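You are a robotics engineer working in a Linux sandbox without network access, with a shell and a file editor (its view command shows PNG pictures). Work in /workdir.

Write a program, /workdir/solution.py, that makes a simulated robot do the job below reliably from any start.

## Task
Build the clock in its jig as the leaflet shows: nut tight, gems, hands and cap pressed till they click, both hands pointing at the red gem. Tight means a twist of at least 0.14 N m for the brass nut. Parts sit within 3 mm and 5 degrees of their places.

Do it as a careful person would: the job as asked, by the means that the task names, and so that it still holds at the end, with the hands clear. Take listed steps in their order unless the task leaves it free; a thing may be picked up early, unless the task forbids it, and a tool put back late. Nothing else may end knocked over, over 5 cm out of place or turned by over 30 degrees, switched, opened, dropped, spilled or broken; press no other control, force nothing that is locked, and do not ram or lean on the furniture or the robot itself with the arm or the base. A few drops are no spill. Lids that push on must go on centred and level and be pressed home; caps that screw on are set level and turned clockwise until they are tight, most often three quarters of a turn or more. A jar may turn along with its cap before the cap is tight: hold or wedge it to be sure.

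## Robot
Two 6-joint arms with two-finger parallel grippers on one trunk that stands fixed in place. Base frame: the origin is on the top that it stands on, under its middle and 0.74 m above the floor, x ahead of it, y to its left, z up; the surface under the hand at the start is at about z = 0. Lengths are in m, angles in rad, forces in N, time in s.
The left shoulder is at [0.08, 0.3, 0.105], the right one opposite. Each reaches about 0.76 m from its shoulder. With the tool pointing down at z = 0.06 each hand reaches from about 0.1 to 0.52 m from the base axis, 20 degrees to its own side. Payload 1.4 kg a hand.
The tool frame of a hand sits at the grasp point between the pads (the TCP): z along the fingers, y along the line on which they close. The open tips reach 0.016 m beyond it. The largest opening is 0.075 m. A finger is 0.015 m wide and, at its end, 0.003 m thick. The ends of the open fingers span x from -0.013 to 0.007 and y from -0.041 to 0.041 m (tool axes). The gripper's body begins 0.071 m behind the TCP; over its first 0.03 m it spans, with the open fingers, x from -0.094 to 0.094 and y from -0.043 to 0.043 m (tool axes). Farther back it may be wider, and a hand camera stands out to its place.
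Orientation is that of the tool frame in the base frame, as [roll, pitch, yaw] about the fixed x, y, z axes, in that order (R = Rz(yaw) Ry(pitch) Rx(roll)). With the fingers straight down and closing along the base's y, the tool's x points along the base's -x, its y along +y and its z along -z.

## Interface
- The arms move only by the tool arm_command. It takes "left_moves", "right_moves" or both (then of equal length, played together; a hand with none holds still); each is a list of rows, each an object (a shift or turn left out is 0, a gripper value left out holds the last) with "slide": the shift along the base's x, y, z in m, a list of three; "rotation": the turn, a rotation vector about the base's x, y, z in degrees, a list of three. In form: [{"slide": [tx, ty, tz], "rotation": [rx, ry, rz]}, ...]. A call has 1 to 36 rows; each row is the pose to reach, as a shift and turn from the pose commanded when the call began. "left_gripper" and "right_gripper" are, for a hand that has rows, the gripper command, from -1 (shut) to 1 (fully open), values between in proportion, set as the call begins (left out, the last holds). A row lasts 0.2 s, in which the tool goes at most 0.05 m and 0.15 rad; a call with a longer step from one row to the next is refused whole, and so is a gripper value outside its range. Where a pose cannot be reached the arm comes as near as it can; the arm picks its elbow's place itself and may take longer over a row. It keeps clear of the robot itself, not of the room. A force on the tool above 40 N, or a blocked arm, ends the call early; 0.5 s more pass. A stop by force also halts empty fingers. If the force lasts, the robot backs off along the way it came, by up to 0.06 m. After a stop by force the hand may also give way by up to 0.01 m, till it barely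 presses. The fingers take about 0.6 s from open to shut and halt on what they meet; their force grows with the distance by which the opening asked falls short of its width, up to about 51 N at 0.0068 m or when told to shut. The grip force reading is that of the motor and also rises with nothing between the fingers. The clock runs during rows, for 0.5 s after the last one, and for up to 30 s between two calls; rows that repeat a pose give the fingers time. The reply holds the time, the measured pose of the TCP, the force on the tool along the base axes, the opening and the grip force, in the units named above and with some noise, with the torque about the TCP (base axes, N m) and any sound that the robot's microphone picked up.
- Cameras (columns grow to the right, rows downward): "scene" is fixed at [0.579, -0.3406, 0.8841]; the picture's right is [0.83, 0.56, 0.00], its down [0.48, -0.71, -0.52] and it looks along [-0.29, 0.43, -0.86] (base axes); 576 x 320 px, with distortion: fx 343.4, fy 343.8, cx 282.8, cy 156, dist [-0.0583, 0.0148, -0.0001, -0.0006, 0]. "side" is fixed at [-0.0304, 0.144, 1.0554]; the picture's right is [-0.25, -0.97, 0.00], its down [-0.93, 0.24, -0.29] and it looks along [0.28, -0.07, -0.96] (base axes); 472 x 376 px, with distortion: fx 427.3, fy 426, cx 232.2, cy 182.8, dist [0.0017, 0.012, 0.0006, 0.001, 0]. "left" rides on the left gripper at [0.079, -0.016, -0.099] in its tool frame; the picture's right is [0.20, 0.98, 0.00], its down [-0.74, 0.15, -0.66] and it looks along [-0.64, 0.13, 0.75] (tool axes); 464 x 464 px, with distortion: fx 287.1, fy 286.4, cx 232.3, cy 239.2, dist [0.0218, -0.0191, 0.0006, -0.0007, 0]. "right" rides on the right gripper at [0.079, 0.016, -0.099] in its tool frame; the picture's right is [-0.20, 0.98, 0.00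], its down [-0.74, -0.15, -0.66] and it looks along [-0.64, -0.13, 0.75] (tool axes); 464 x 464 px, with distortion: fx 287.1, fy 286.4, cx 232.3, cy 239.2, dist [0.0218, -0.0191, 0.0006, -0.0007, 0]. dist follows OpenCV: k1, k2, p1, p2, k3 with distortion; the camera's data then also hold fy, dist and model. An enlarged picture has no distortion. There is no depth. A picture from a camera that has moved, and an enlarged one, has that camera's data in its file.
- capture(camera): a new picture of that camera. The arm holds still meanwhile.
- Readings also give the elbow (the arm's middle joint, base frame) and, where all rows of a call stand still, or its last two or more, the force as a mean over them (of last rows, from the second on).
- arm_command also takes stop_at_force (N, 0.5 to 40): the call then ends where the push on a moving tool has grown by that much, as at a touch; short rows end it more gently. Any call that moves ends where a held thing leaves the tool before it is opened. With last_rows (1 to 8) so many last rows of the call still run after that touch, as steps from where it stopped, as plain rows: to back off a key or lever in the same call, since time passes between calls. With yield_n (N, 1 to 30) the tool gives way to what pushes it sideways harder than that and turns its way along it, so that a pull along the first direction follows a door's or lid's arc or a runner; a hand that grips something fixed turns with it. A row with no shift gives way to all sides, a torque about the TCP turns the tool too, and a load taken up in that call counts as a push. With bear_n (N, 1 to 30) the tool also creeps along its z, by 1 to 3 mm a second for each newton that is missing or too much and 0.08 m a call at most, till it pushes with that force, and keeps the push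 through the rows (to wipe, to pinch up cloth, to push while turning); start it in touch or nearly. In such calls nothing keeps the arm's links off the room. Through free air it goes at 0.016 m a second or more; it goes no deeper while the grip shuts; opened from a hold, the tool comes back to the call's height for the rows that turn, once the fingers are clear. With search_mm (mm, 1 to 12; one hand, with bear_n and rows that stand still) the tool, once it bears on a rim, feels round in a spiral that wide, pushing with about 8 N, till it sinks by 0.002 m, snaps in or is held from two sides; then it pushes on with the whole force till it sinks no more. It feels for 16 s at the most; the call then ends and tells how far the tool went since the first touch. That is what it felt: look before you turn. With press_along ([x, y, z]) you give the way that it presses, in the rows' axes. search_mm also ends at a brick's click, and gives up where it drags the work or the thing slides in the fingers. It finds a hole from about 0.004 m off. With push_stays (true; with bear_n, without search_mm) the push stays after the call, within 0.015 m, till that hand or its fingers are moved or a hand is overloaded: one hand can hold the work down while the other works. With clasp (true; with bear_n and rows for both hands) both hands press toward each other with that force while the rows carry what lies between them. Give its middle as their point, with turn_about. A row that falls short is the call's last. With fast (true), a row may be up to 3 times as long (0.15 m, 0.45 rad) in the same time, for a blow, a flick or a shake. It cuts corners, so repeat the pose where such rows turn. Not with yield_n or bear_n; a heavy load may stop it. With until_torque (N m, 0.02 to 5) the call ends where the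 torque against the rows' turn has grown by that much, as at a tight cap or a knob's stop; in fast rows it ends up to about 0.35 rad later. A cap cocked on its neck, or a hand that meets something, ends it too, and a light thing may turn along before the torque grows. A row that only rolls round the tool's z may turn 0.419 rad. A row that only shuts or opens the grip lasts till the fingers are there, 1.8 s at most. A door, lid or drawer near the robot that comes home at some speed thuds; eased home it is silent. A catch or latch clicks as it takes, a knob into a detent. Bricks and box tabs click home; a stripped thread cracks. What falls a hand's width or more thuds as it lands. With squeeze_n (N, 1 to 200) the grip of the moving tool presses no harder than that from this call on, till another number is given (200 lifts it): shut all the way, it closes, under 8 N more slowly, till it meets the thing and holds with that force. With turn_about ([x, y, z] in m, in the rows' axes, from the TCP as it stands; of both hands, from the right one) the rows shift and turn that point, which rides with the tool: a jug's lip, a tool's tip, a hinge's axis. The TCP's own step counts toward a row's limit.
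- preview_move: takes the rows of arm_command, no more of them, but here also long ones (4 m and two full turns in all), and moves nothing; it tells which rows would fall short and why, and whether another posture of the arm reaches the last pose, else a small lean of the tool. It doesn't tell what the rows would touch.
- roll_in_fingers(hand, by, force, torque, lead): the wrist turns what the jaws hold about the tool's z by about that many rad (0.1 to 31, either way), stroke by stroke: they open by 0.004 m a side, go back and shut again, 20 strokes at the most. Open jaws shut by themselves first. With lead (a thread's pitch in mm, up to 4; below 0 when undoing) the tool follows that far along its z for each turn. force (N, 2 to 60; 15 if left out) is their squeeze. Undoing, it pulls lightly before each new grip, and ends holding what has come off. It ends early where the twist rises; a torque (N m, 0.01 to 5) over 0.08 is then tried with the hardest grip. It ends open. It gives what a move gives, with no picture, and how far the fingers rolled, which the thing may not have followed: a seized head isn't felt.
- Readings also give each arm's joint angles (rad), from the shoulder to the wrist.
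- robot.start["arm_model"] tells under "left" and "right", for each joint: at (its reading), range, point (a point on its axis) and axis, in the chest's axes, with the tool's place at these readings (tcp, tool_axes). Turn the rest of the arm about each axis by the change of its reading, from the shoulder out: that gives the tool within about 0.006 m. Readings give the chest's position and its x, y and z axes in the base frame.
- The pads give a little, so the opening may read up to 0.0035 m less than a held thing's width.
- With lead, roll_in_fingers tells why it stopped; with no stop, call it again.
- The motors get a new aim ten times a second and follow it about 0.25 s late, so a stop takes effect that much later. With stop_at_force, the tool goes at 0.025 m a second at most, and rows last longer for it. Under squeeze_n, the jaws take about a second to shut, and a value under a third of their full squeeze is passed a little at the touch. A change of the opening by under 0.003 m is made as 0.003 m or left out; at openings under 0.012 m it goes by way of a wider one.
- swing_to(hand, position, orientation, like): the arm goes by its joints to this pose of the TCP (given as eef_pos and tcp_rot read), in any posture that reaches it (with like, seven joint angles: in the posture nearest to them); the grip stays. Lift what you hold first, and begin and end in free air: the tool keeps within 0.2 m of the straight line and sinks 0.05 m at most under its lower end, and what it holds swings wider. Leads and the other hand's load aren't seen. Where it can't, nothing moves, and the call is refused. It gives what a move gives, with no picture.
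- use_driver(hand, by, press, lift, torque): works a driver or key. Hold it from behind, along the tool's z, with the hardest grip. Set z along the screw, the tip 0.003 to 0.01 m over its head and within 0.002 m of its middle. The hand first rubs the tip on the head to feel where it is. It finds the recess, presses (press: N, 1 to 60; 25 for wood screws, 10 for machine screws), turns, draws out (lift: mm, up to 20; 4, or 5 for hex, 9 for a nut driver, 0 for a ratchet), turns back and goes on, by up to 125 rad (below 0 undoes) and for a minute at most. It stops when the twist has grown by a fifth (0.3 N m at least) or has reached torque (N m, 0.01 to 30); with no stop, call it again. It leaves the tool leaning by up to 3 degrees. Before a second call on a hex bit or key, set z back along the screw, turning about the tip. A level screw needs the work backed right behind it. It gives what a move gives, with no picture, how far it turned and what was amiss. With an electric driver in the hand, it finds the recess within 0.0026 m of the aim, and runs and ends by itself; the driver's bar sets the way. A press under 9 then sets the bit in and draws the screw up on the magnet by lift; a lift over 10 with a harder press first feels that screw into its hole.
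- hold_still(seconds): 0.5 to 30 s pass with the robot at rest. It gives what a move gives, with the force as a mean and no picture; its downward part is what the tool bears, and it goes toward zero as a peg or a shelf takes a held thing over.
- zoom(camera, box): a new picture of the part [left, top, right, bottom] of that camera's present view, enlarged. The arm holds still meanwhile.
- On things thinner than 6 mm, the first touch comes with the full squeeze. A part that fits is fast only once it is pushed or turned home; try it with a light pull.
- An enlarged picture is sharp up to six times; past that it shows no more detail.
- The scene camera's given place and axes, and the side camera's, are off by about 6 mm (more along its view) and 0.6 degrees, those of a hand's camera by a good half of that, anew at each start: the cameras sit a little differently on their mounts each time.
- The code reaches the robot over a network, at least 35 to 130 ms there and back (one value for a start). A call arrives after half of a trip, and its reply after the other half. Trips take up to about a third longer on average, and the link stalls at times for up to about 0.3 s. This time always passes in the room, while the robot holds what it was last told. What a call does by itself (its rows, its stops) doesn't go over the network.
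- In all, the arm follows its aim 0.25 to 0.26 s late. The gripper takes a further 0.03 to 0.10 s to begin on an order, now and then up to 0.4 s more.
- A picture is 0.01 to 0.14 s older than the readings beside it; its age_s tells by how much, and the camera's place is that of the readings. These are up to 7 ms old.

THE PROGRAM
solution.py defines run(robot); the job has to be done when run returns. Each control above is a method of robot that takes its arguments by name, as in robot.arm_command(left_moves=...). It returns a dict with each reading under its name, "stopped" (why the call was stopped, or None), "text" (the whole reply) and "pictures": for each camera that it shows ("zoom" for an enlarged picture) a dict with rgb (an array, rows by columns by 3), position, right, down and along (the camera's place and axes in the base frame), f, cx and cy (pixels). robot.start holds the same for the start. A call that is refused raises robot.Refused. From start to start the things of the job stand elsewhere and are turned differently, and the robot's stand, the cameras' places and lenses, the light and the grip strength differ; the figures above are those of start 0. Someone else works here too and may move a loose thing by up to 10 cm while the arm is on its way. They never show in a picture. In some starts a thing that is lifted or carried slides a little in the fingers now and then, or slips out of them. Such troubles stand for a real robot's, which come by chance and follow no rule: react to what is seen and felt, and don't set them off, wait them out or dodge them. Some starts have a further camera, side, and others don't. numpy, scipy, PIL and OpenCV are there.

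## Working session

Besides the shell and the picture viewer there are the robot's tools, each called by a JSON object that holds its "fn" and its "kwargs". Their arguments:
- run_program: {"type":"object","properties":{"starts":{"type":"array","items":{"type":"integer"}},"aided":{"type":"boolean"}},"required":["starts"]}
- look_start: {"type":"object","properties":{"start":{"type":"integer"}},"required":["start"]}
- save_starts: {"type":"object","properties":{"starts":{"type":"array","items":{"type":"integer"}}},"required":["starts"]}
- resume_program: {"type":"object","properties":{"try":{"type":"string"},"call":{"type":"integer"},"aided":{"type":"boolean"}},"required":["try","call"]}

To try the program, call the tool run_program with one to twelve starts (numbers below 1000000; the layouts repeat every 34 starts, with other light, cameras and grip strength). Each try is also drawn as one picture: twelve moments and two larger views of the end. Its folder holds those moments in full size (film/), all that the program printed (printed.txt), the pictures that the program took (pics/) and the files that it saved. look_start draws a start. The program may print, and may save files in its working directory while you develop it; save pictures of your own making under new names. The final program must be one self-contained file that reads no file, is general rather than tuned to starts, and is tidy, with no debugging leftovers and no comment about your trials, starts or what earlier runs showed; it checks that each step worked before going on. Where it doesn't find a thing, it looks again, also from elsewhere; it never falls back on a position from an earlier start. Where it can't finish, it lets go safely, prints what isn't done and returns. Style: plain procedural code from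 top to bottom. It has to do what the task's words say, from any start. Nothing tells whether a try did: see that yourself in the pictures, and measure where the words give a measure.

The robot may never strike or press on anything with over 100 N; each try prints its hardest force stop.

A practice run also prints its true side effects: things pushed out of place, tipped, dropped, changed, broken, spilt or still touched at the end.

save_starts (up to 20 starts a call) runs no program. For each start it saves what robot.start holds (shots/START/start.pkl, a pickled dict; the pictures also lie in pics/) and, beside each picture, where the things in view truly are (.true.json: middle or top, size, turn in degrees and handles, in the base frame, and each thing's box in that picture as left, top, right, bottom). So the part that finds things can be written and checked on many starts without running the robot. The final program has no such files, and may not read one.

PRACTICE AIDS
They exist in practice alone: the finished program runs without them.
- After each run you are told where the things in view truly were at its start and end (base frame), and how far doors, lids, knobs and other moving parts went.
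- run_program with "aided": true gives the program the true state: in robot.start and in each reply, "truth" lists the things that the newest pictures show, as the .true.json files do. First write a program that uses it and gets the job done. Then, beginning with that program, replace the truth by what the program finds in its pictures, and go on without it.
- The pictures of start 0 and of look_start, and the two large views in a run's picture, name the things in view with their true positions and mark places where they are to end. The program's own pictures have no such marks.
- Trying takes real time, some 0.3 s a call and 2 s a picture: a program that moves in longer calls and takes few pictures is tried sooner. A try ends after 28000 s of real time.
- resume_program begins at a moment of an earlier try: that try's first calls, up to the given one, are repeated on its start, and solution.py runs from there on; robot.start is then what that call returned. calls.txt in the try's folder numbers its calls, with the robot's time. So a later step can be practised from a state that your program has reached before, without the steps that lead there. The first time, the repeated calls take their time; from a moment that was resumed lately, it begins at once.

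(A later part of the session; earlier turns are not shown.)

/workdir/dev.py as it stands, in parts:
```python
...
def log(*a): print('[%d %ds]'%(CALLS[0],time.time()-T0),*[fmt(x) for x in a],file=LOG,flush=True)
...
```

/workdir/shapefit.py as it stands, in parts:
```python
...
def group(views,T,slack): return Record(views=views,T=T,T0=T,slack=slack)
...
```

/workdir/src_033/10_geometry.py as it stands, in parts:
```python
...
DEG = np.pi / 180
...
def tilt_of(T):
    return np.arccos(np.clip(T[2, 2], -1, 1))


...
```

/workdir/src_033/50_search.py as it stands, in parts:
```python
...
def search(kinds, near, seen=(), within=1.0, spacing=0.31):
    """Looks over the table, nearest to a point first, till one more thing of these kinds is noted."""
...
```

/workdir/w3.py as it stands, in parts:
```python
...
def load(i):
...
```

```bash
cd /workdir && cat src/75_dial* && cat w3.py w6.py w7.py ed.py && ls *.pkl
```

```text
# ---------------------------------------------------------------- the dial: pinched at its rim by the left hand, watched by the right

RIM_GAP, RIM_BITE, RIM_CLEAR = 0.022, 0.011, -0.014


def rim_grasp(angle, slant, pitch, bite=RIM_BITE):
    """A pose of the tool in the dial's frame: at this angle round the rim, slanted from the radius and pitched down, camera up."""
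    R = turn(UP * (angle + slant + np.pi)) @ turn([0, pitch, 0]) @ np.array([[0.0, 0, 1], [-1, 0, 0], [0, -1, 0]])
    return pose(R, turn(UP * angle) @ [DIAL_RADIUS - bite, 0, 2 * MM] - 0.014 * R[:, 2])


def ways_to_pinch(D, slant, angles, pitches, gap, heights, lift):
    """For the dial at D: the costs, angles and pitches of the grasps that can be reached, left, and lifted."""
    ways = []
    for angle in np.array(angles) * DEG:
        for pitch in np.array(pitches) * DEG:
            poses = [D @ rim_grasp(angle, slant, pitch, bite) for bite in (RIM_BITE, RIM_CLEAR)]
            room = min(joints_for("left", shifted(T, height * UP))[1] for T in poses for height in (0, lift))
            if room > 0.04 and all(clearance(heights, placed(T, gripper_points(gap)[1])) > 2 * MM for T in poses):
                ways.append((4 * max(0.22 - room, 0) + pitch, angle, pitch))
    return ways


def plan_dial(dial, seat):
    """How to pinch the dial where it lies and at its seat, so that little is left to turn."""
    heights, plans = height_map([thing for thing in things if thing is not dial], 4 * MM), []
    for slant in np.arange(-20, 71, 10) * DEG:
        picks = ways_to_pinch(dial.T, slant, range(0, 360, 5), (16, 20, 24), RIM_GAP, heights, 0.06)
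        sets = ways_to_pinch(shifted(seat, 4 * MM * UP), slant, range(60, 300, 5), (6, 8, 10, 13), 0.012, heights, 0.06)
        plans += [(pick[0] + 2 * put[0] + 0.15 * abs(slant) + 0.3 * abs(wrap(pick[1] - put[1])) + 0.3 * abs(np.sin(2 * put[1])), slant, pick[1:], put[1:])
                  for pick in picks for put in sets]
    if not plans:
        raise Trouble("the dial lies where it cannot be gripped")
    return min(plans)[1:]


def watch(kind, T, reach, turns=(-6, -3, 0, 3, 6)):
    """Where the right camera shows the base or the dial, which is about at T."""
    view, slack = close_up("right", T[:3, 3], 0.135), [4 * DEG] * 3 + [0.01] * 3
    starts = [T @ level((0, 0, 0), a * DEG) for a in turns]
    ranked = match(view, SHAPES[kind], starts, grid([reach, reach, 0], reach / 4) @ view.T[:3, :3].T, reach / 4)
    found = max((fit([view], SHAPES[kind], start, slack, 4 * MM) for start in (T, ranked[0][1], ranked[1][1])), key=lambda found: found.quality)
    righted = twelve_o_clock(view, found.T) if kind == "dial" else None
    if righted is not None:
        found = fit([view], SHAPES[kind], righted, slack, 2 * MM)
    log("watch", kind, found.quality, found.T, dm(difference(found.T, T)), righted is not None)
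    if found.quality < 0.25:
        raise Trouble(f"the {kind} is not where it should be")
    return found.T


def post_watcher(seat):
    """Sets the right camera to watch the seat."""
    T = viewpoint("right", seat[:3, 3], room_around(things + [Record(kind="dial", T=shifted(seat, 0.1 * UP))]), 0.33)
    if T is None:
        raise Trouble("there is no place from which to watch the jig")
    park("left")
    travel("right", T)


def pinch_dial(seat):
    """Takes the dial up. Returns how it is held, with the grasps in which it was taken and is to be laid on the seat."""
    set_gap("left", RIM_GAP)
    for _ in range(3):
        dial = the("dial")
        slant, (angle, pitch), (last_angle, last_pitch) = plan_dial(dial, seat)
        log("dial plan", slant / DEG, angle / DEG, pitch / DEG, last_angle / DEG, last_pitch / DEG)
        before = rim_grasp(angle, slant, pitch, RIM_CLEAR)
        travel("left", shifted(dial.T @ before, 0.05 * UP))
        try:
            check_host("left", dial, 0.28)
        except Trouble:
            look_for(dial, 1.0)
            post_watcher(seat)
            continue
        follow("left", [dial.T @ before], 0.012)
        settle("left", dial.T @ before, 1.5 * MM, 2 * MM)
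        check_host("left", dial)
        settle("left", dial.T @ rim_grasp(angle, slant, pitch), 1.2 * MM, 1.5 * MM)
        set_gap("left", 0.0, 12)
        follow("left", [shifted(dial.T @ rim_grasp(angle, slant, pitch), 0.07 * UP)], 0.008)
        set_gap("left", 0.0)
        log("dial gap", gap_of("left") / MM)
        if gap_of("left") > 0.7 * MM:
            note("pedestal", flat_at(dial.T, 0))
            return Record(hand="left", thing=dial, inside=inverse(rim_grasp(angle, slant, 0)),
                          first=(dial.T, angle, slant, pitch), last=(seat, last_angle, slant, last_pitch))
        set_gap("left", RIM_GAP)
    raise Trouble("the dial could not be gripped")


def dial_over(held, place, height):
    """The pose of the tool that holds the dial's middle this high over the place."""
    R = (place[0] @ rim_grasp(*place[1:]))[:3, :3]
    return pose(R, place[0][:3, 3] + height * UP - R @ held.inside[:3, 3])


def release_dial(held, place):
    """Lets the dial down on its far edge, opens, follows its near edge down and draws away."""
    follow("left", [dial_over(held, place, 0.010)], 0.004)
    held.thing.T = level(place[0][:3, 3], yaw_of(tool("left") @ held.inside))
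    set_gap("left", 0.010)
    under, clear = (shifted(place[0] @ rim_grasp(*place[1:], bite), 4 * MM * UP) for bite in (RIM_BITE, RIM_CLEAR))
    follow("left", [under], 0.005)
    follow("left", [clear, shifted(clear, 0.06 * UP)], 0.008)


def lay_dial(seat, correction):
    """Lowers the dial over the movement's thread, turned as it comes. Where that fails it goes back to where it lay."""
    held = pinch_dial(seat)
    try:
        travel("left", dial_over(held, held.last, 0.055), held)
        for height in (0.045, 0.042, 0.028, 0.018):
            held.thing.T = correction @ watch("dial", inverse(correction) @ tool("left") @ held.inside, 0.012)
            held.inside = inverse(tool("left")) @ held.thing.T
            log("dial off", placed(inverse(seat), held.thing.T[:3, 3]) / MM, tilt_of(held.thing.T) / DEG)
            settle("left", dial_over(held, held.last, height), 0.8 * MM, 2 * MM)
    except Trouble:
        follow("left", [dial_over(held, held.last, 0.06)], 0.008)
        travel("left", dial_over(held, held.first, 0.07), held)
        settle("left", dial_over(held, held.first, 0.035), 2 * MM, 2 * MM)
        release_dial(held, held.first)
        raise
    release_dial(held, held.last)


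def turn_dial(seat, correction):
    """Strokes the dial's rim with the shut fingers till the peg drops into its hole."""
    dial, ended = the("dial"), None

    def at_rim(angle, radius, height=-4 * MM):
        return seat @ level((0, 0, 0), angle) @ pose(hand_turn(-np.pi / 2), [radius, 0, height + 0.016])

    set_gap("left", 0.0)
    for _ in range(12):
        dial.T = correction @ watch("dial", inverse(correction) @ flat_at(dial.T, seat[2, 3] + 2 * MM), 0.008, range(-15, 15, 3))
        lies = inverse(seat) @ dial.T
        log("dial lies", lies)
        if np.linalg.norm(lies[:3, 3]) > 9 * MM:
            raise Trouble("the dial is not on the movement's thread")
        if abs(yaw_of(lies)) < 3.5 * DEG and tilt_of(lies) + lies[2, 3] / PEG_RADIUS < 3.3 * DEG:
            rise("left", 0.04)
            dial.T, dial.fixed = seat.copy(), True
            return
        sweep = -np.sign(yaw_of(lies)) * min(1.1 * abs(yaw_of(lies)) + 6 * DEG, 56 * DEG)
        arc = np.pi / 2 + sweep * np.linspace(-0.5, 0.5, 4 + int(abs(sweep) / (4 * DEG)))
        if ended is None:
            travel("left", at_rim(arc[0], 0.112, 0.03))
        else:
            follow("left", [at_rim(a, 0.112) for a in np.linspace(ended, arc[0], 4)])
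        settle("left", at_rim(arc[0], 0.110), 2 * MM, 1.5 * MM)
        follow("left", [at_rim(a, 0.104) for a in [arc[0]] * 5 + list(arc)], bear_n=3, press_along=[0, -1, 0])
        log("stroked", inverse(seat) @ tool("left"), reading["left_contact_force"])
        ended = arc[-1]
        follow("left", [at_rim(ended, 0.112)], 0.006)
        dial.T = dial.T @ level((0, 0, 0), np.sign(sweep) * min(0.9 * abs(sweep), abs(yaw_of(lies))))
    raise Trouble("the dial does not drop onto its peg")


def fit_dial():
    seat = the("base").T @ level(BASE_TOP * UP)
    post_watcher(seat)
    correction = the("base").T @ inverse(watch("base", the("base").T, 0.012))
    for _ in range(3):
        try:
            if np.linalg.norm((the("dial").T - seat)[:3, 3]) > 9 * MM:
                lay_dial(seat, correction)
                checkpoint("dial on")
            return turn_dial(seat, correction)
        except Trouble as trouble:
            print(f"dial: {trouble}")
            log("TROUBLE", "dial", trouble)
            rise("left", 0.03)
    raise Trouble("the dial could not be set in")
# w3.py out [which]: runs the close-up locator over the dataset
from vis import *
import vis,os,multiprocessing as mp
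cv2.setNumThreads(1)
def load(i):
    o=pickle.load(open(f'cl/{i}.pkl','rb')); v=Record(**o['view']); v.raw=v.raw.astype(np.float32); v.rgb=v.raw/o['cast']
    things[:]=[Record(kind=k,T=T,fixed=False) for k,T in o['big']]; floors=floor_map()
    c=np.array(v.rgb.shape[1::-1])/2.; z=0.006
    for _ in range(3):
        p=on_plane(v,c,z)[0]; z=np.median(height_at(floors,p+grid([.005,.005,0],.005)))+0.005
    if o['logged']: z=o['logged'][2]*MM+0.004*np.cos(o['logged'][4]*DEG)
    p=on_plane(v,c,z)[0]; reach=0.013 if c[0]*pixel_size(v,p)<0.034 else 0.026
    return o,v,floors,p,reach
def one(i):
    o,v,floors,p,reach=load(i); t=time.time(); f=RUN(v,o['kind'],p,reach,floors)
    return i,f,time.time()-t
def RUN(v,kind,p,reach,floors): return vis.examine(v,kind,pose(None,p-waist(kind)),reach,floors)
if __name__=='__main__':
    N=len(glob.glob('cl/*.pkl')); ids=eval(sys.argv[2]) if len(sys.argv)>2 else range(N)
    with mp.Pool(2) as P: res=P.map(one,list(ids),8)
    pickle.dump(res,open(sys.argv[1],'wb')); print(len(res),sum(f is None for _,f,_ in res),'none; mean time',np.mean([t for *_,t in res]))
# w6.py res "condition on m,f,g,c" [size] : montage
from w3 import *
M=pickle.load(open('meta.pkl','rb')); res=pickle.load(open(sys.argv[1],'rb')); sz=int(sys.argv[3]) if len(sys.argv)>3 else 150; ims=[]; rows=[]
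def best(fs):
    fs=[f for f in (fs if isinstance(fs,list) else [fs]) if f]
    return max(fs,key=lambda f:f.quality+0.5*f.score) if fs else None
for i,fs,_ in res:
    m=M[i]; f=best(fs); L=m['logged']
    if eval(sys.argv[2]): rows.append((f.quality+0.3*f.score if f else 0,i,f))
print(len(rows))
for _,i,f in sorted(rows,key=lambda r:r[:2])[:int(sys.argv[4]) if len(sys.argv)>4 else 80]:
    o,v,floors,p,reach=load(i)
    im=draw(v,[(SHAPES[f.kind],f.T)] if f else [],crop=sz if f else None); im=cv2.resize(im,(sz,sz),interpolation=cv2.INTER_AREA)
    text(im,f"{i} {o['kind'][:2]} "+(f"{getattr(f,'dome',f.kind)[:2]} t{tilt_of(f.T)/DEG:.0f}" if f else '')+(f"/{o['logged'][4]:.0f}" if o['logged'] else ''))
    if f: text(im[sz-18:],f"{f.kind[:1]} q{f.quality:.2f} s{f.score:.2f}")
    ims.append(im)
mont(ims,'v/a.png',1560//sz)
from w3 import *
for i in eval(sys.argv[1]):
    o,v,floors,p,reach=load(i); st=ways_to_rest(v,'gem',p,floors); r=overlay(v,'gem',st,reach)
    print(i,[(t['name'][:4],t['tilt']) for t in o['truth']][:0],[(round(float(s),2),round(tilt_of(T)/DEG),round(np.arccos(unit(v.eye-T[:3,3])@T[:3,2])/DEG)) for s,T in r[:4]])
    ax=sorted(r,key=lambda e:-abs(unit(v.eye-e[1][:3,3])@e[1][:3,2]))[:3]
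    print('   axial',[(round(float(s),2),round(tilt_of(T)/DEG),round(np.arccos(unit(v.eye-T[:3,3])@T[:3,2])/DEG)) for s,T in ax],[ (round(f.quality,2),round(float(f.score),2)) for f in [fit_small(v,'gem',T,[4*DEG]*3+[4*MM]*3,1.5*MM,plain=True) for s,T in ax]])
def sub(f,a,b,count=1):
    f='/workdir/src/'+f+'.py'; s=open(f).read(); assert s.count(a)>=1,(f,a); assert count!=1 or s.count(a)==1,(f,a,s.count(a)); open(f,'w').write(s.replace(a,b))
def swap(f,start,end,b):
    """replaces from `start` up to (not including) `end`"""
    f='/workdir/src/'+f+'.py'; s=open(f).read(); i=s.index(start); j=s.index(end,i+1) if end else len(s); open(f,'w').write(s[:i]+b+s[j:])
ids.pkl
meta.pkl
q2.pkl
r1.pkl
res1.pkl
stats.pkl
```

```bash
cd /workdir && cat > x1.py <<'E'
from w3 import *
import colorsys
M=pickle.load(open('meta.pkl','rb')); res=pickle.load(open('res1.pkl','rb'))
print(M[0]); print(len(res))
rows=[]
for i,fs,_ in res:
    f=fs[0]
    if f and f.tint is not None and f.quality>0.5:
        r,g,b,n,v=f.tint
        h,s,_=colorsys.rgb_to_hsv(r,g,b); h=(h*360+180)%360-180
        if -45<h<25: rows.append((round(s,2),round(h),round(float(g),2),round(float(b),2),round(float(v),2),n,i,M[i]['kind'][:4],round(tilt_of(f.T)/DEG),round(f.quality,2)))
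for r in sorted(rows): print(tuple(float(x) if isinstance(x,np.floating) else x for x in r))
E
python3 x1.py | cut -c1-400 | awk '{printf "%s ", $0; if (NR%2==0) printf "\n"}' | tr -d ' ' | head -120
```

```text
{'run':'029_start0','n':247,'kind':'redgem','failed':False,'logged':[260.6,-221.0,4.3,-8.2,1.9,0.74],'big':[('base',array([[1.,0.,0.,0.33],[-0.,1.,0.,0.13],
[-0.,-0.,1.,-0.],[0.,0.,0.,1.]])),('tray',array([[1.,-0.01,0.,0.28],
[0.01,1.,0.,-0.1],[0.,0.,1.,0.],
[0.,0.,0.,1.]])),('dial',array([[1.,0.,0.,0.33],[-0.,1.,0.,0.13],
[-0.,-0.,1.,0.04],[0.,0.,0.,1.]])),('board',array([[1.,-0.01,0.,0.44],
[0.01,1.,0.,-0.12],[0.,0.,1.,0.],
[0.,0.,0.,1.]])),('pedestal',array([[0.97,-0.26,0.,0.31],[0.26,0.97,0.,0.43],
[0.,0.,1.,0.],[0.,0.,0.,1.]]))],'truth':[],'cast':array([129.,123.,115.],dtype=float32)}
543(0.3400000035762787,-11,0.66,0.72,1.15,61,653,'pink',30,0.75)
(0.3499999940395355,4,0.67,0.65,0.62,66,226,'red',88,0.61)(0.3700000047683716,-22,0.63,0.77,1.51,89,604,'pink',0,0.65)
(0.3700000047683716,-19,0.63,0.75,0.9,56,336,'gree',88,0.83)(0.3799999952316284,-20,0.62,0.75,1.44,70,819,'pink',3,0.57)
(0.38999998569488525,-20,0.61,0.74,0.81,35,466,'pink',134,0.74)(0.38999998569488525,-17,0.61,0.72,1.02,62,874,'pink',89,0.74)
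(0.38999998569488525,-16,0.61,0.71,1.27,62,605,'pink',22,0.81)(0.38999998569488525,-12,0.61,0.69,0.89,13,798,'pink',117,0.73)
(0.38999998569488525,-10,0.61,0.67,0.96,13,954,'pink',90,0.63)(0.38999998569488525,-5,0.61,0.64,0.99,60,200,'pink',1,0.73)
(0.4000000059604645,-22,0.6,0.75,1.5,34,169,'red',1,0.8)(0.4000000059604645,-20,0.6,0.73,1.1,20,808,'pink',90,0.77)
(0.4000000059604645,-14,0.6,0.7,0.88,54,130,'blue',90,0.7)(0.4000000059604645,5,0.64,0.6,0.62,15,959,'gem',91,0.71)
(0.4099999964237213,-23,0.59,0.75,1.32,14,876,'pink',119,0.72)(0.4099999964237213,-16,0.59,0.7,1.34,11,610,'blue',90,0.74)
(0.41999998688697815,-19,0.58,0.71,0.92,14,790,'pink',117,0.75)(0.41999998688697815,-19,0.58,0.71,1.3,62,633,'pink',1,0.79)
(0.41999998688697815,-12,0.58,0.66,0.6,65,794,'pink',89,0.76)(0.41999998688697815,-12,0.58,0.66,1.0,62,878,'pink',90,0.61)
(0.4300000071525574,-20,0.57,0.72,1.33,20,662,'pink',90,0.72)(0.4300000071525574,-15,0.57,0.68,0.65,13,796,'pink',137,0.71)
(0.4300000071525574,-6,0.57,0.61,0.83,62,784,'pink',0,0.76)(0.4300000071525574,-4,0.57,0.6,0.76,65,452,'pink',1,0.7)
(0.4399999976158142,-12,0.56,0.65,0.96,45,924,'pink',30,0.69)(0.4399999976158142,-5,0.56,0.6,0.94,16,896,'blue',90,0.72)
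(0.4399999976158142,-4,0.56,0.59,0.73,69,936,'pink',1,0.58)(0.44999998807907104,-24,0.55,0.73,1.34,82,584,'pink',1,0.83)
(0.44999998807907104,-7,0.55,0.6,1.0,64,1236,'pink',1,0.69)(0.46000000834465027,-22,0.54,0.71,1.21,81,240,'pink',1,0.75)
(0.46000000834465027,-20,0.54,0.69,1.31,73,600,'pink',1,0.82)(0.46000000834465027,-19,0.54,0.68,1.14,78,764,'pink',0,0.76)
(0.46000000834465027,-19,0.54,0.69,1.28,80,588,'pink',1,0.79)(0.46000000834465027,-19,0.54,0.69,1.35,78,68,'pink',0,0.75)
(0.46000000834465027,-19,0.54,0.69,1.42,62,648,'pink',31,0.79)(0.46000000834465027,-18,0.54,0.68,1.28,70,1232,'pink',0,0.79)
(0.46000000834465027,-15,0.54,0.65,1.02,14,84,'pink',91,0.64)(0.46000000834465027,-12,0.54,0.63,0.73,80,864,'pink',30,0.82)
(0.46000000834465027,-9,0.54,0.6,1.07,35,1178,'gem',1,0.75)(0.46000000834465027,-7,0.54,0.59,1.01,62,1228,'pink',0,0.74)
(0.46000000834465027,-6,0.54,0.59,0.82,19,612,'pink',89,0.77)(0.46000000834465027,0,0.54,0.54,0.76,15,426,'red',90,0.73)
(0.4699999988079071,-22,0.53,0.7,1.39,81,788,'pink',0,0.8)(0.4699999988079071,-21,0.53,0.7,1.12,57,912,'pink',31,0.85)
(0.4699999988079071,-12,0.53,0.62,0.93,70,665,'pink',1,0.84)(0.4699999988079071,-11,0.53,0.62,0.82,65,332,'pink',1,0.71)
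(0.4699999988079071,-10,0.53,0.6,0.87,67,768,'pink',31,0.76)(0.4699999988079071,-7,0.53,0.59,0.95,62,216,'pink',1,0.66)
(0.4699999988079071,-5,0.53,0.57,1.04,69,817,'pink',1,0.77)(0.47999998927116394,-24,0.52,0.71,1.35,86,1176,'pink',1,0.76)
(0.47999998927116394,-19,0.52,0.67,1.29,70,164,'pink',0,0.75)(0.47999998927116394,-18,0.52,0.66,1.21,60,872,'pink',31,0.77)
(0.47999998927116394,-12,0.52,0.62,0.7,71,704,'pink',31,0.72)(0.49000000953674316,-43,0.51,0.86,0.73,68,844,'pink',90,0.64)
(0.49000000953674316,-22,0.51,0.69,1.26,82,292,'pink',1,0.79)(0.49000000953674316,-20,0.51,0.67,1.35,76,196,'pink',0,0.81)
(0.49000000953674316,-20,0.51,0.68,1.3,84,920,'pink',31,0.77)(0.49000000953674316,-18,0.51,0.66,1.17,79,96,'pink',0,0.77)
(0.49000000953674316,-14,0.51,0.62,0.59,74,144,'pink',0,0.78)(0.49000000953674316,-14,0.51,0.63,0.79,64,664,'pink',1,0.75)
(0.49000000953674316,-12,0.51,0.61,0.58,77,700,'pink',31,0.75)(0.49000000953674316,-11,0.51,0.6,0.99,71,456,'pink',1,0.72)
(0.5,-22,0.5,0.69,1.32,82,432,'pink',1,0.78)(0.5,-19,0.5,0.66,1.3,73,1208,'pink',0,0.71)
(0.5,-19,0.5,0.66,1.36,80,1036,'pink',31,0.78)(0.5,-18,0.5,0.65,1.26,78,928,'pink',1,0.76)
(0.5,-14,0.5,0.61,0.56,68,180,'pink',90,0.8)(0.5,-14,0.5,0.61,1.06,55,792,'pink',91,0.67)
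(0.5,-14,0.5,0.62,0.73,69,344,'pink',30,0.79)(0.5,-6,0.5,0.55,1.15,22,424,'red',92,0.74)
(0.5099999904632568,-16,0.49,0.63,1.19,67,1040,'pink',0,0.71)(0.5099999904632568,-15,0.49,0.62,1.07,71,868,'pink',1,0.8)
(0.5099999904632568,-13,0.49,0.6,0.83,82,420,'pink',1,0.73)(0.5099999904632568,-12,0.49,0.6,0.71,66,536,'pink',1,0.75)
(0.5199999809265137,-18,0.48,0.64,1.05,77,12,'pink',31,0.75)(0.5199999809265137,-10,0.48,0.57,0.91,76,1172,'pink',1,0.75)
(0.5199999809265137,0,0.48,0.48,1.11,18,412,'red',91,0.73)(0.5199999809265137,3,0.51,0.48,0.88,19,422,'pink',91,0.74)
(0.5299999713897705,-14,0.47,0.59,0.78,78,212,'pink',0,0.75)(0.5299999713897705,0,0.47,0.47,0.91,17,414,'red',91,0.71)
(0.550000011920929,7,0.52,0.45,0.76,61,0,'red',1,0.74)(0.5600000023841858,-9,0.44,0.53,0.48,58,148,'pink',31,0.53)
(0.5699999928474426,-1,0.43,0.44,0.73,62,532,'red',89,0.75)(0.5699999928474426,0,0.43,0.43,0.85,18,370,'red',90,0.8)
(0.5899999737739563,1,0.41,0.41,0.59,69,396,'red',90,0.76)(0.6000000238418579,0,0.41,0.4,0.86,60,398,'red',89,0.7)
(0.6000000238418579,4,0.44,0.4,0.83,62,52,'red',1,0.73)(0.6000000238418579,6,0.46,0.4,0.78,68,356,'red',0,0.68)
(0.6100000143051147,6,0.45,0.39,0.86,58,1144,'red',1,0.69)(0.6299999952316284,1,0.38,0.37,0.45,71,222,'red',89,0.66)
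(0.6499999761581421,-1,0.35,0.37,1.05,45,964,'red',89,0.67)(0.6499999761581421,5,0.41,0.35,0.79,67,1200,'red',33,0.74)
(0.6600000262260437,0,0.34,0.34,0.84,21,1096,'red',92,0.72)(0.6600000262260437,7,0.42,0.34,0.78,67,1196,'red',30,0.79)
(0.6700000166893005,-2,0.33,0.35,1.13,29,364,'red',89,0.72)(0.6700000166893005,4,0.37,0.33,0.4,75,376,'red',90,0.79)
(0.6700000166893005,6,0.4,0.33,0.8,54,737,'red',10,0.77)(0.6700000166893005,8,0.42,0.33,1.31,11,1193,'gem',118,0.78)
(0.6800000071525574,1,0.34,0.32,0.69,76,220,'red',1,0.67)(0.7099999785423279,1,0.3,0.29,1.1,68,44,'red',1,0.63)
(0.7099999785423279,2,0.31,0.29,0.57,61,392,'red',0,0.76)(0.7200000286102295,-2,0.28,0.31,1.03,30,228,'red',89,0.57)
(0.7200000286102295,1,0.3,0.28,1.27,67,1216,'red',0,0.78)(0.7200000286102295,11,0.4,0.28,0.46,46,1194,'gem',117,0.66)
(0.7300000190734863,-2,0.27,0.3,1.03,31,224,'red',88,0.64)(0.7400000095367432,-1,0.26,0.27,1.07,78,116,'red',1,0.78)
(0.7400000095367432,-1,0.26,0.27,1.21,77,684,'red',0,0.75)(0.7400000095367432,0,0.26,0.26,1.02,78,388,'red',1,0.75)
(0.75,-3,0.25,0.29,1.06,78,120,'red',1,0.74)(0.75,-2,0.25,0.27,1.02,84,360,'red',1,0.76)
(0.75,1,0.26,0.25,0.66,79,932,'red',1,0.78)(0.75,5,0.32,0.25,0.7,19,1098,'red',91,0.69)
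(0.7599999904632568,-1,0.24,0.25,1.23,76,100,'red',1,0.8)(0.7599999904632568,4,0.3,0.24,0.61,72,736,'red',1,0.68)
(0.7599999904632568,6,0.31,0.24,0.59,67,1100,'red',31,0.79)(0.7699999809265137,0,0.23,0.23,1.05,66,908,'red',0,0.77)
(0.7799999713897705,-1,0.22,0.24,1.23,78,384,'red',1,0.8)(0.7799999713897705,2,0.24,0.22,0.82,61,520,'red',2,0.67)
(0.7900000214576721,0,0.21,0.22,1.11,71,184,'red',1,0.77)(0.7900000214576721,5,0.28,0.21,0.7,66,1016,'red',0,0.7)
(0.800000011920929,3,0.25,0.2,0.91,72,576,'red',1,0.69)
```

```bash
cd /workdir && sed -n '/^def gem_colour/,/^def noted_near/p' src_033/45_small.py; cat vis.py | head -70; ls i*.py; cat i8.py | head -40; ls runs | tr '\n' ' '
```

```text
def gem_colour(view, T):
    """The kind of the gem at T by the colour of as much of its dome as shows."""
    dome = np.concatenate([circle(r * MM, z * MM) for r, z in ((7.1, 9.6), (6.2, 11.4), (4.6, 13), (2, 13.4))])
    points = placed(T, dome[~blocked(placed(inverse(T), view.eye), dome, SHAPES["gem"], -0.05 * MM)])
    points = points[in_sight(view, points)]
    if len(points) < 4:
        return "gem"
    rgb = sample(view, project(view, points)[None])
    shares = [likeness(rgb, colour).mean() for colour in ("red", "blue", "green", "pink")]
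    return GEMS[int(np.argmax(shares + [0.25]))]


def locate(view, kind, starts, reach, floors):
    """The best fit of a resting part that lies within reach of one of these poses, or None. sunk: how far under its floor it seems."""
    sharp = pixel_size(view, starts[0][:3, 3]) < 0.35 * MM
    ranked = trace(view, kind, starts, reach) if sharp and "hand" in kind else overlay(view, kind, starts, reach)
    if ranked[0][0] < 0.12:
        return None
    tilt = 4 * DEG if sharp and kind not in POINTED else 0.5 * DEG
    slack = [tilt, tilt, 10 * DEG] + [4 * MM if sharp else 1 * MM] * 3
    found = max((fit_small(view, kind, T, slack, (2.2 if kind in POINTED else 1.5) * MM, size_doubt=0.005) for _, T in ranked[:3 if sharp else 1]),
                key=lambda found: found.quality + found.score)
    resting = grounded(view, found, floors)
    slack = [0.3 * tilt, 0.3 * tilt, 10 * DEG, 8 * MM, 8 * MM, (2.5 if sharp else 1) * MM]
    found = fit_small(view, kind, found.T if sharp else resting, slack, 1.2 * MM, expected=resting, size_doubt=0.01 if sharp else 0.025)
    found.sunk = (resting - found.T)[2] @ [*waist(kind), 1]
    if kind in GEMS:
        found.kind = gem_colour(view, found.T)
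    least = 0.25 if kind in GEMS[:4] + ("cap",) else 0.55 if "hand" in kind and not sharp else 0.45
    return found if found.quality > least and found.score > 0.15 and share_in_sight(view, SHAPES[kind], found.T) > (0.5 if sharp else 0.7) else None


def noted_near(view, point, radius):
# offline helpers: from vis import *
import glob,pickle,sys,time
exec(''.join(open(f).read() for f in sorted(glob.glob('/workdir/src/*.py'))))
from mont import mont
np.set_printoptions(precision=2,suppress=True,linewidth=170)
def begin(start):
    take_readings(start)
    for h in HANDS:
        if h in start['pictures']:
            mount_given[h]=inverse(read_pose[h])@camera_pose(start['pictures'][h]); f=view_of(h,start['pictures'][h]); lenses[h]=Record(K=f.K,dist=f.dist,size=np.array(f.rgb.shape[1::-1]))
def draw(view,items,scale=1,crop=None,flip=True):
    im=cv2.resize(view.raw[:,:,::-1].astype(np.uint8),None,fx=scale,fy=scale,interpolation=cv2.INTER_CUBIC); allp=[]
    for shape,T in items:
        P,N,C=outline_of(view,shape,T,600); P=P[in_sight(view,P)]
        uv=(project(view,P)+.5)*scale-.5; allp.append(uv)
        for u in uv: cv2.circle(im,tuple(np.round(u*16).astype(int)),8,(0,255,0),-1,cv2.LINE_AA,4)
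    if crop and allp and len(np.concatenate(allp)):
        a=np.concatenate(allp); c=(a.min(0)+a.max(0))/2; r=int(np.ptp(a,axis=0).max()/2*1.25+8)
        im=cv2.resize(cv2.getRectSubPix(im,(2*r,2*r),tuple(map(float,c))),(crop,crop),interpolation=cv2.INTER_AREA)
    return im[::-1,::-1].copy() if flip else im
def text(im,s):
    cv2.putText(im,str(s),(3,13),0,.45,(0,0,0),3); cv2.putText(im,str(s),(3,13),0,.45,(0,255,255),1); return im
NAME={}
def log(*a): pass
def dm(d): return 'r%s s%s'%(np.round(d[:3]/DEG,1).tolist(),np.round(d[3:]/MM,1).tolist())
def where(T): return '(%.1f %.1f %.1f y%.1f t%.1f)'%(*T[:3,3]/MM,yaw_of(T)/DEG,tilt_of(T)/DEG)
from replay import Replay
def state(run,n=None):
    """loads the last checkpoint at or before call n; returns the Replay"""
    R=Replay(run); begin(R.start); fs=sorted((int(f.split('_')[-1][:-4]),f) for f in glob.glob(R.dir+'/state_*.pkl'))
    fs=[f for k,f in fs if n is None or k<=n]
    if fs:
        for k,v in pickle.load(open(fs[-1],'rb')).items():
            g=globals().get(k,{})
            if isinstance(g,list): g[:]=v
            else: g.update(v)
    return R
def view_at(R,n):
    for c in R.calls[max(n-12,0):n]:
        if isinstance(c[2],dict): take_readings(c[2])
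    r=R.reply(n)
    return view_of(R.calls[n-1][1]['camera'],list(r['pictures'].values())[0])
def pictures_of(R): return [i+1 for i in sorted(R.pic)]
import json
def truth_list(s): return list({(t['name'],tuple(t['centre'])):t for f in glob.glob(f'/workdir/shots/{int(s)%34}/pics/*.true.json') for t in json.load(open(f))['things']}.values())
def truth(s): return {t['name']:t for t in truth_list(s)}
i1.py
i10.py
i2.py
i3.py
i4.py
i5.py
i6.py
i7.py
i8.py
i9.py
from vis import *
run=sys.argv[1]; R=Replay(run); n0=min(int(f.split('_')[-1][:-4]) for f in glob.glob(R.dir+'/state_*.pkl')); R=state(run,n0)
floors=floor_map(); out=[]
views=[view_at(R,n) for n in pictures_of(R) if n<=n0]
b=the('board').T
for colour in ('black','pale'):
  least,most,(kind,)=SEEDS[colour]; good=[];bad=[];ns=0
  for v in views:
    for seed in patches(v,colour,0.016,least,most):
        if pixel_size(v,seed)>1.15*MM or height_at(floors,seed)>0.02: continue
        ns+=1; f=locate(v,kind,ways_to_rest(v,kind,seed,floors),0.036,floors)
        if f:
            p=placed(inverse(b),f.T[:3,3])/MM
            (good if abs(p[0]-28)<9 and min(abs(p[1]-86),abs(p[1]+14))<9 else bad).append('%.2f/%.2f'%(f.quality,f.score))
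  print(run,kind,ns,'good',*good,'BAD',*bad)
003_start0 004_start0 005_start25 006_start0 006_start2 006_start34 007_start0 007_start19 007_start27 007_start6 008_start0 008_start68 009_start0 009_start14 009_start19 009_start25 009_start27 009_start6 010_start0 010_start6 011_start0 012_start5 012_start6 013_start0 014_start0 015_start0 016_start0 017_start0 018_start0 019_start0 020_start0 021_start0 022_start0 023_start0 024_start0 025_start0 026_start0 027_start1 027_start16 027_start2 027_start6 028_start1 029_start0 029_start1 029_start14 029_start19 029_start2 029_start20 029_start25 029_start3 029_start6 029_start9 030_start16 030_start2 030_start20 030_start3 030_start6 030_start9 031_start0 031_start1 031_start14 031_start16 031_start19 031_start2 031_start20 031_start25 031_start27 031_start3 031_start6 031_start9 032_start10 032_start12 032_start15 032_start17 032_start28 032_start29 032_start30 032_start31 032_start32 032_start4 032_start7 032_start8 033_start10 033_start14 033_start15 033_start16 033_start17 033_start25 033_start28 033_start3 033_start30 033_start31 033_start4 033_start9 
```

```bash
cd /workdir && cat u2.py; cat > x2.py <<'E'
import re,glob,numpy as np
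for d in sorted(glob.glob('runs/03[013]_start*'))+sorted(glob.glob('runs/029_start*')):
    try: L=open(d+'/log.txt').read().split('\n')
    except: continue
    hand=None; kind=None; out={}; last=None
    for l in L:
        m=re.search(r'\] inspect (left|right) ([a-z ]+?) \(',l)
        if m: hand=m.group(1)
        m=re.search(r'\] in hand ([a-z ]+?) q',l)
        if m: kind='gem' if 'gem' in m.group(1) else m.group(1)
        m=re.search(r'\] relaxed to \[(.*?)\]',l)
        if m: last=eval(m.group(1))
        if '] placed True' in l or ('] lies' in l and kind and 'hand' in kind):
            if last: out.setdefault((kind,hand),[]).append(last[2]); last=None
    if any(k[0]!='gem' for k in out): print(d[5:],*['%s/%s %.1f(%d)'%(k[0][:4],k[1][0],np.median(v),len(v)) for k,v in out.items()])
E
python3 x2.py
```

```text
import re,glob,sys
for d in sorted(glob.glob('runs/03[13]_start*')):
    L=open(d+'/log.txt').read().split('\n'); out=[]; kind=None; hand='?'
    for l in L:
        m=re.search(r'\] plan (\w+ ?\w*) \(.*?\) (left|right)',l)
        if m: kind,hand=m.group(1),m.group(2)[0]
        if not kind or 'gem' not in kind: continue
        m=re.search(r'touched at \[(.*?)\]',l)
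        if m: out.append(' %s%.1f'%(hand,float(m.group(1).split(',')[2])))
        if 'pressed to' in l: out[-1]+='p'
        if 'rubbed to' in l: out[-1]+='r'
        m=re.search(r'no click at \[(.*?)\]',l)
        if m: out[-1]+='X%.1f'%float(m.group(1).split(',')[2])
        m=re.search(r'lies \w+ gem \((\S+) (\S+) (\S+)',l)
        if m and out: out[-1]+='=%s'%m.group(3)
    print(d[5:],''.join(out))
030_start16 gem/l 1.9(1) hour/l 1.0(1)
030_start2 gem/l 1.6(1) hour/l 1.1(1)
030_start6 gem/l 0.7(1) hour/l 0.7(1)
030_start9 gem/l 2.8(1) hour/l 2.3(1)
031_start20 gem/l 1.7(11) gem/r -1.0(1) hour/l 1.9(1) minu/l 1.1(1) cap/r -2.2(1)
031_start3 gem/l 1.1(12) hour/l 2.3(1) minu/l 0.6(1)
031_start6 gem/l 0.2(11) hour/l 1.8(1) minu/l 0.2(1) cap/l 0.8(1)
033_start4 gem/l 1.7(11) hour/l 0.2(1) minu/l 0.8(1)
033_start9 gem/l 2.6(7) gem/r -0.9(4) hour/l 2.0(1) minu/l 2.1(1)
029_start3 gem/l 1.4(12) hour/l -1.4(1) minu/l 0.4(1)
029_start6 gem/l 0.9(12) hour/l 2.5(1)
```

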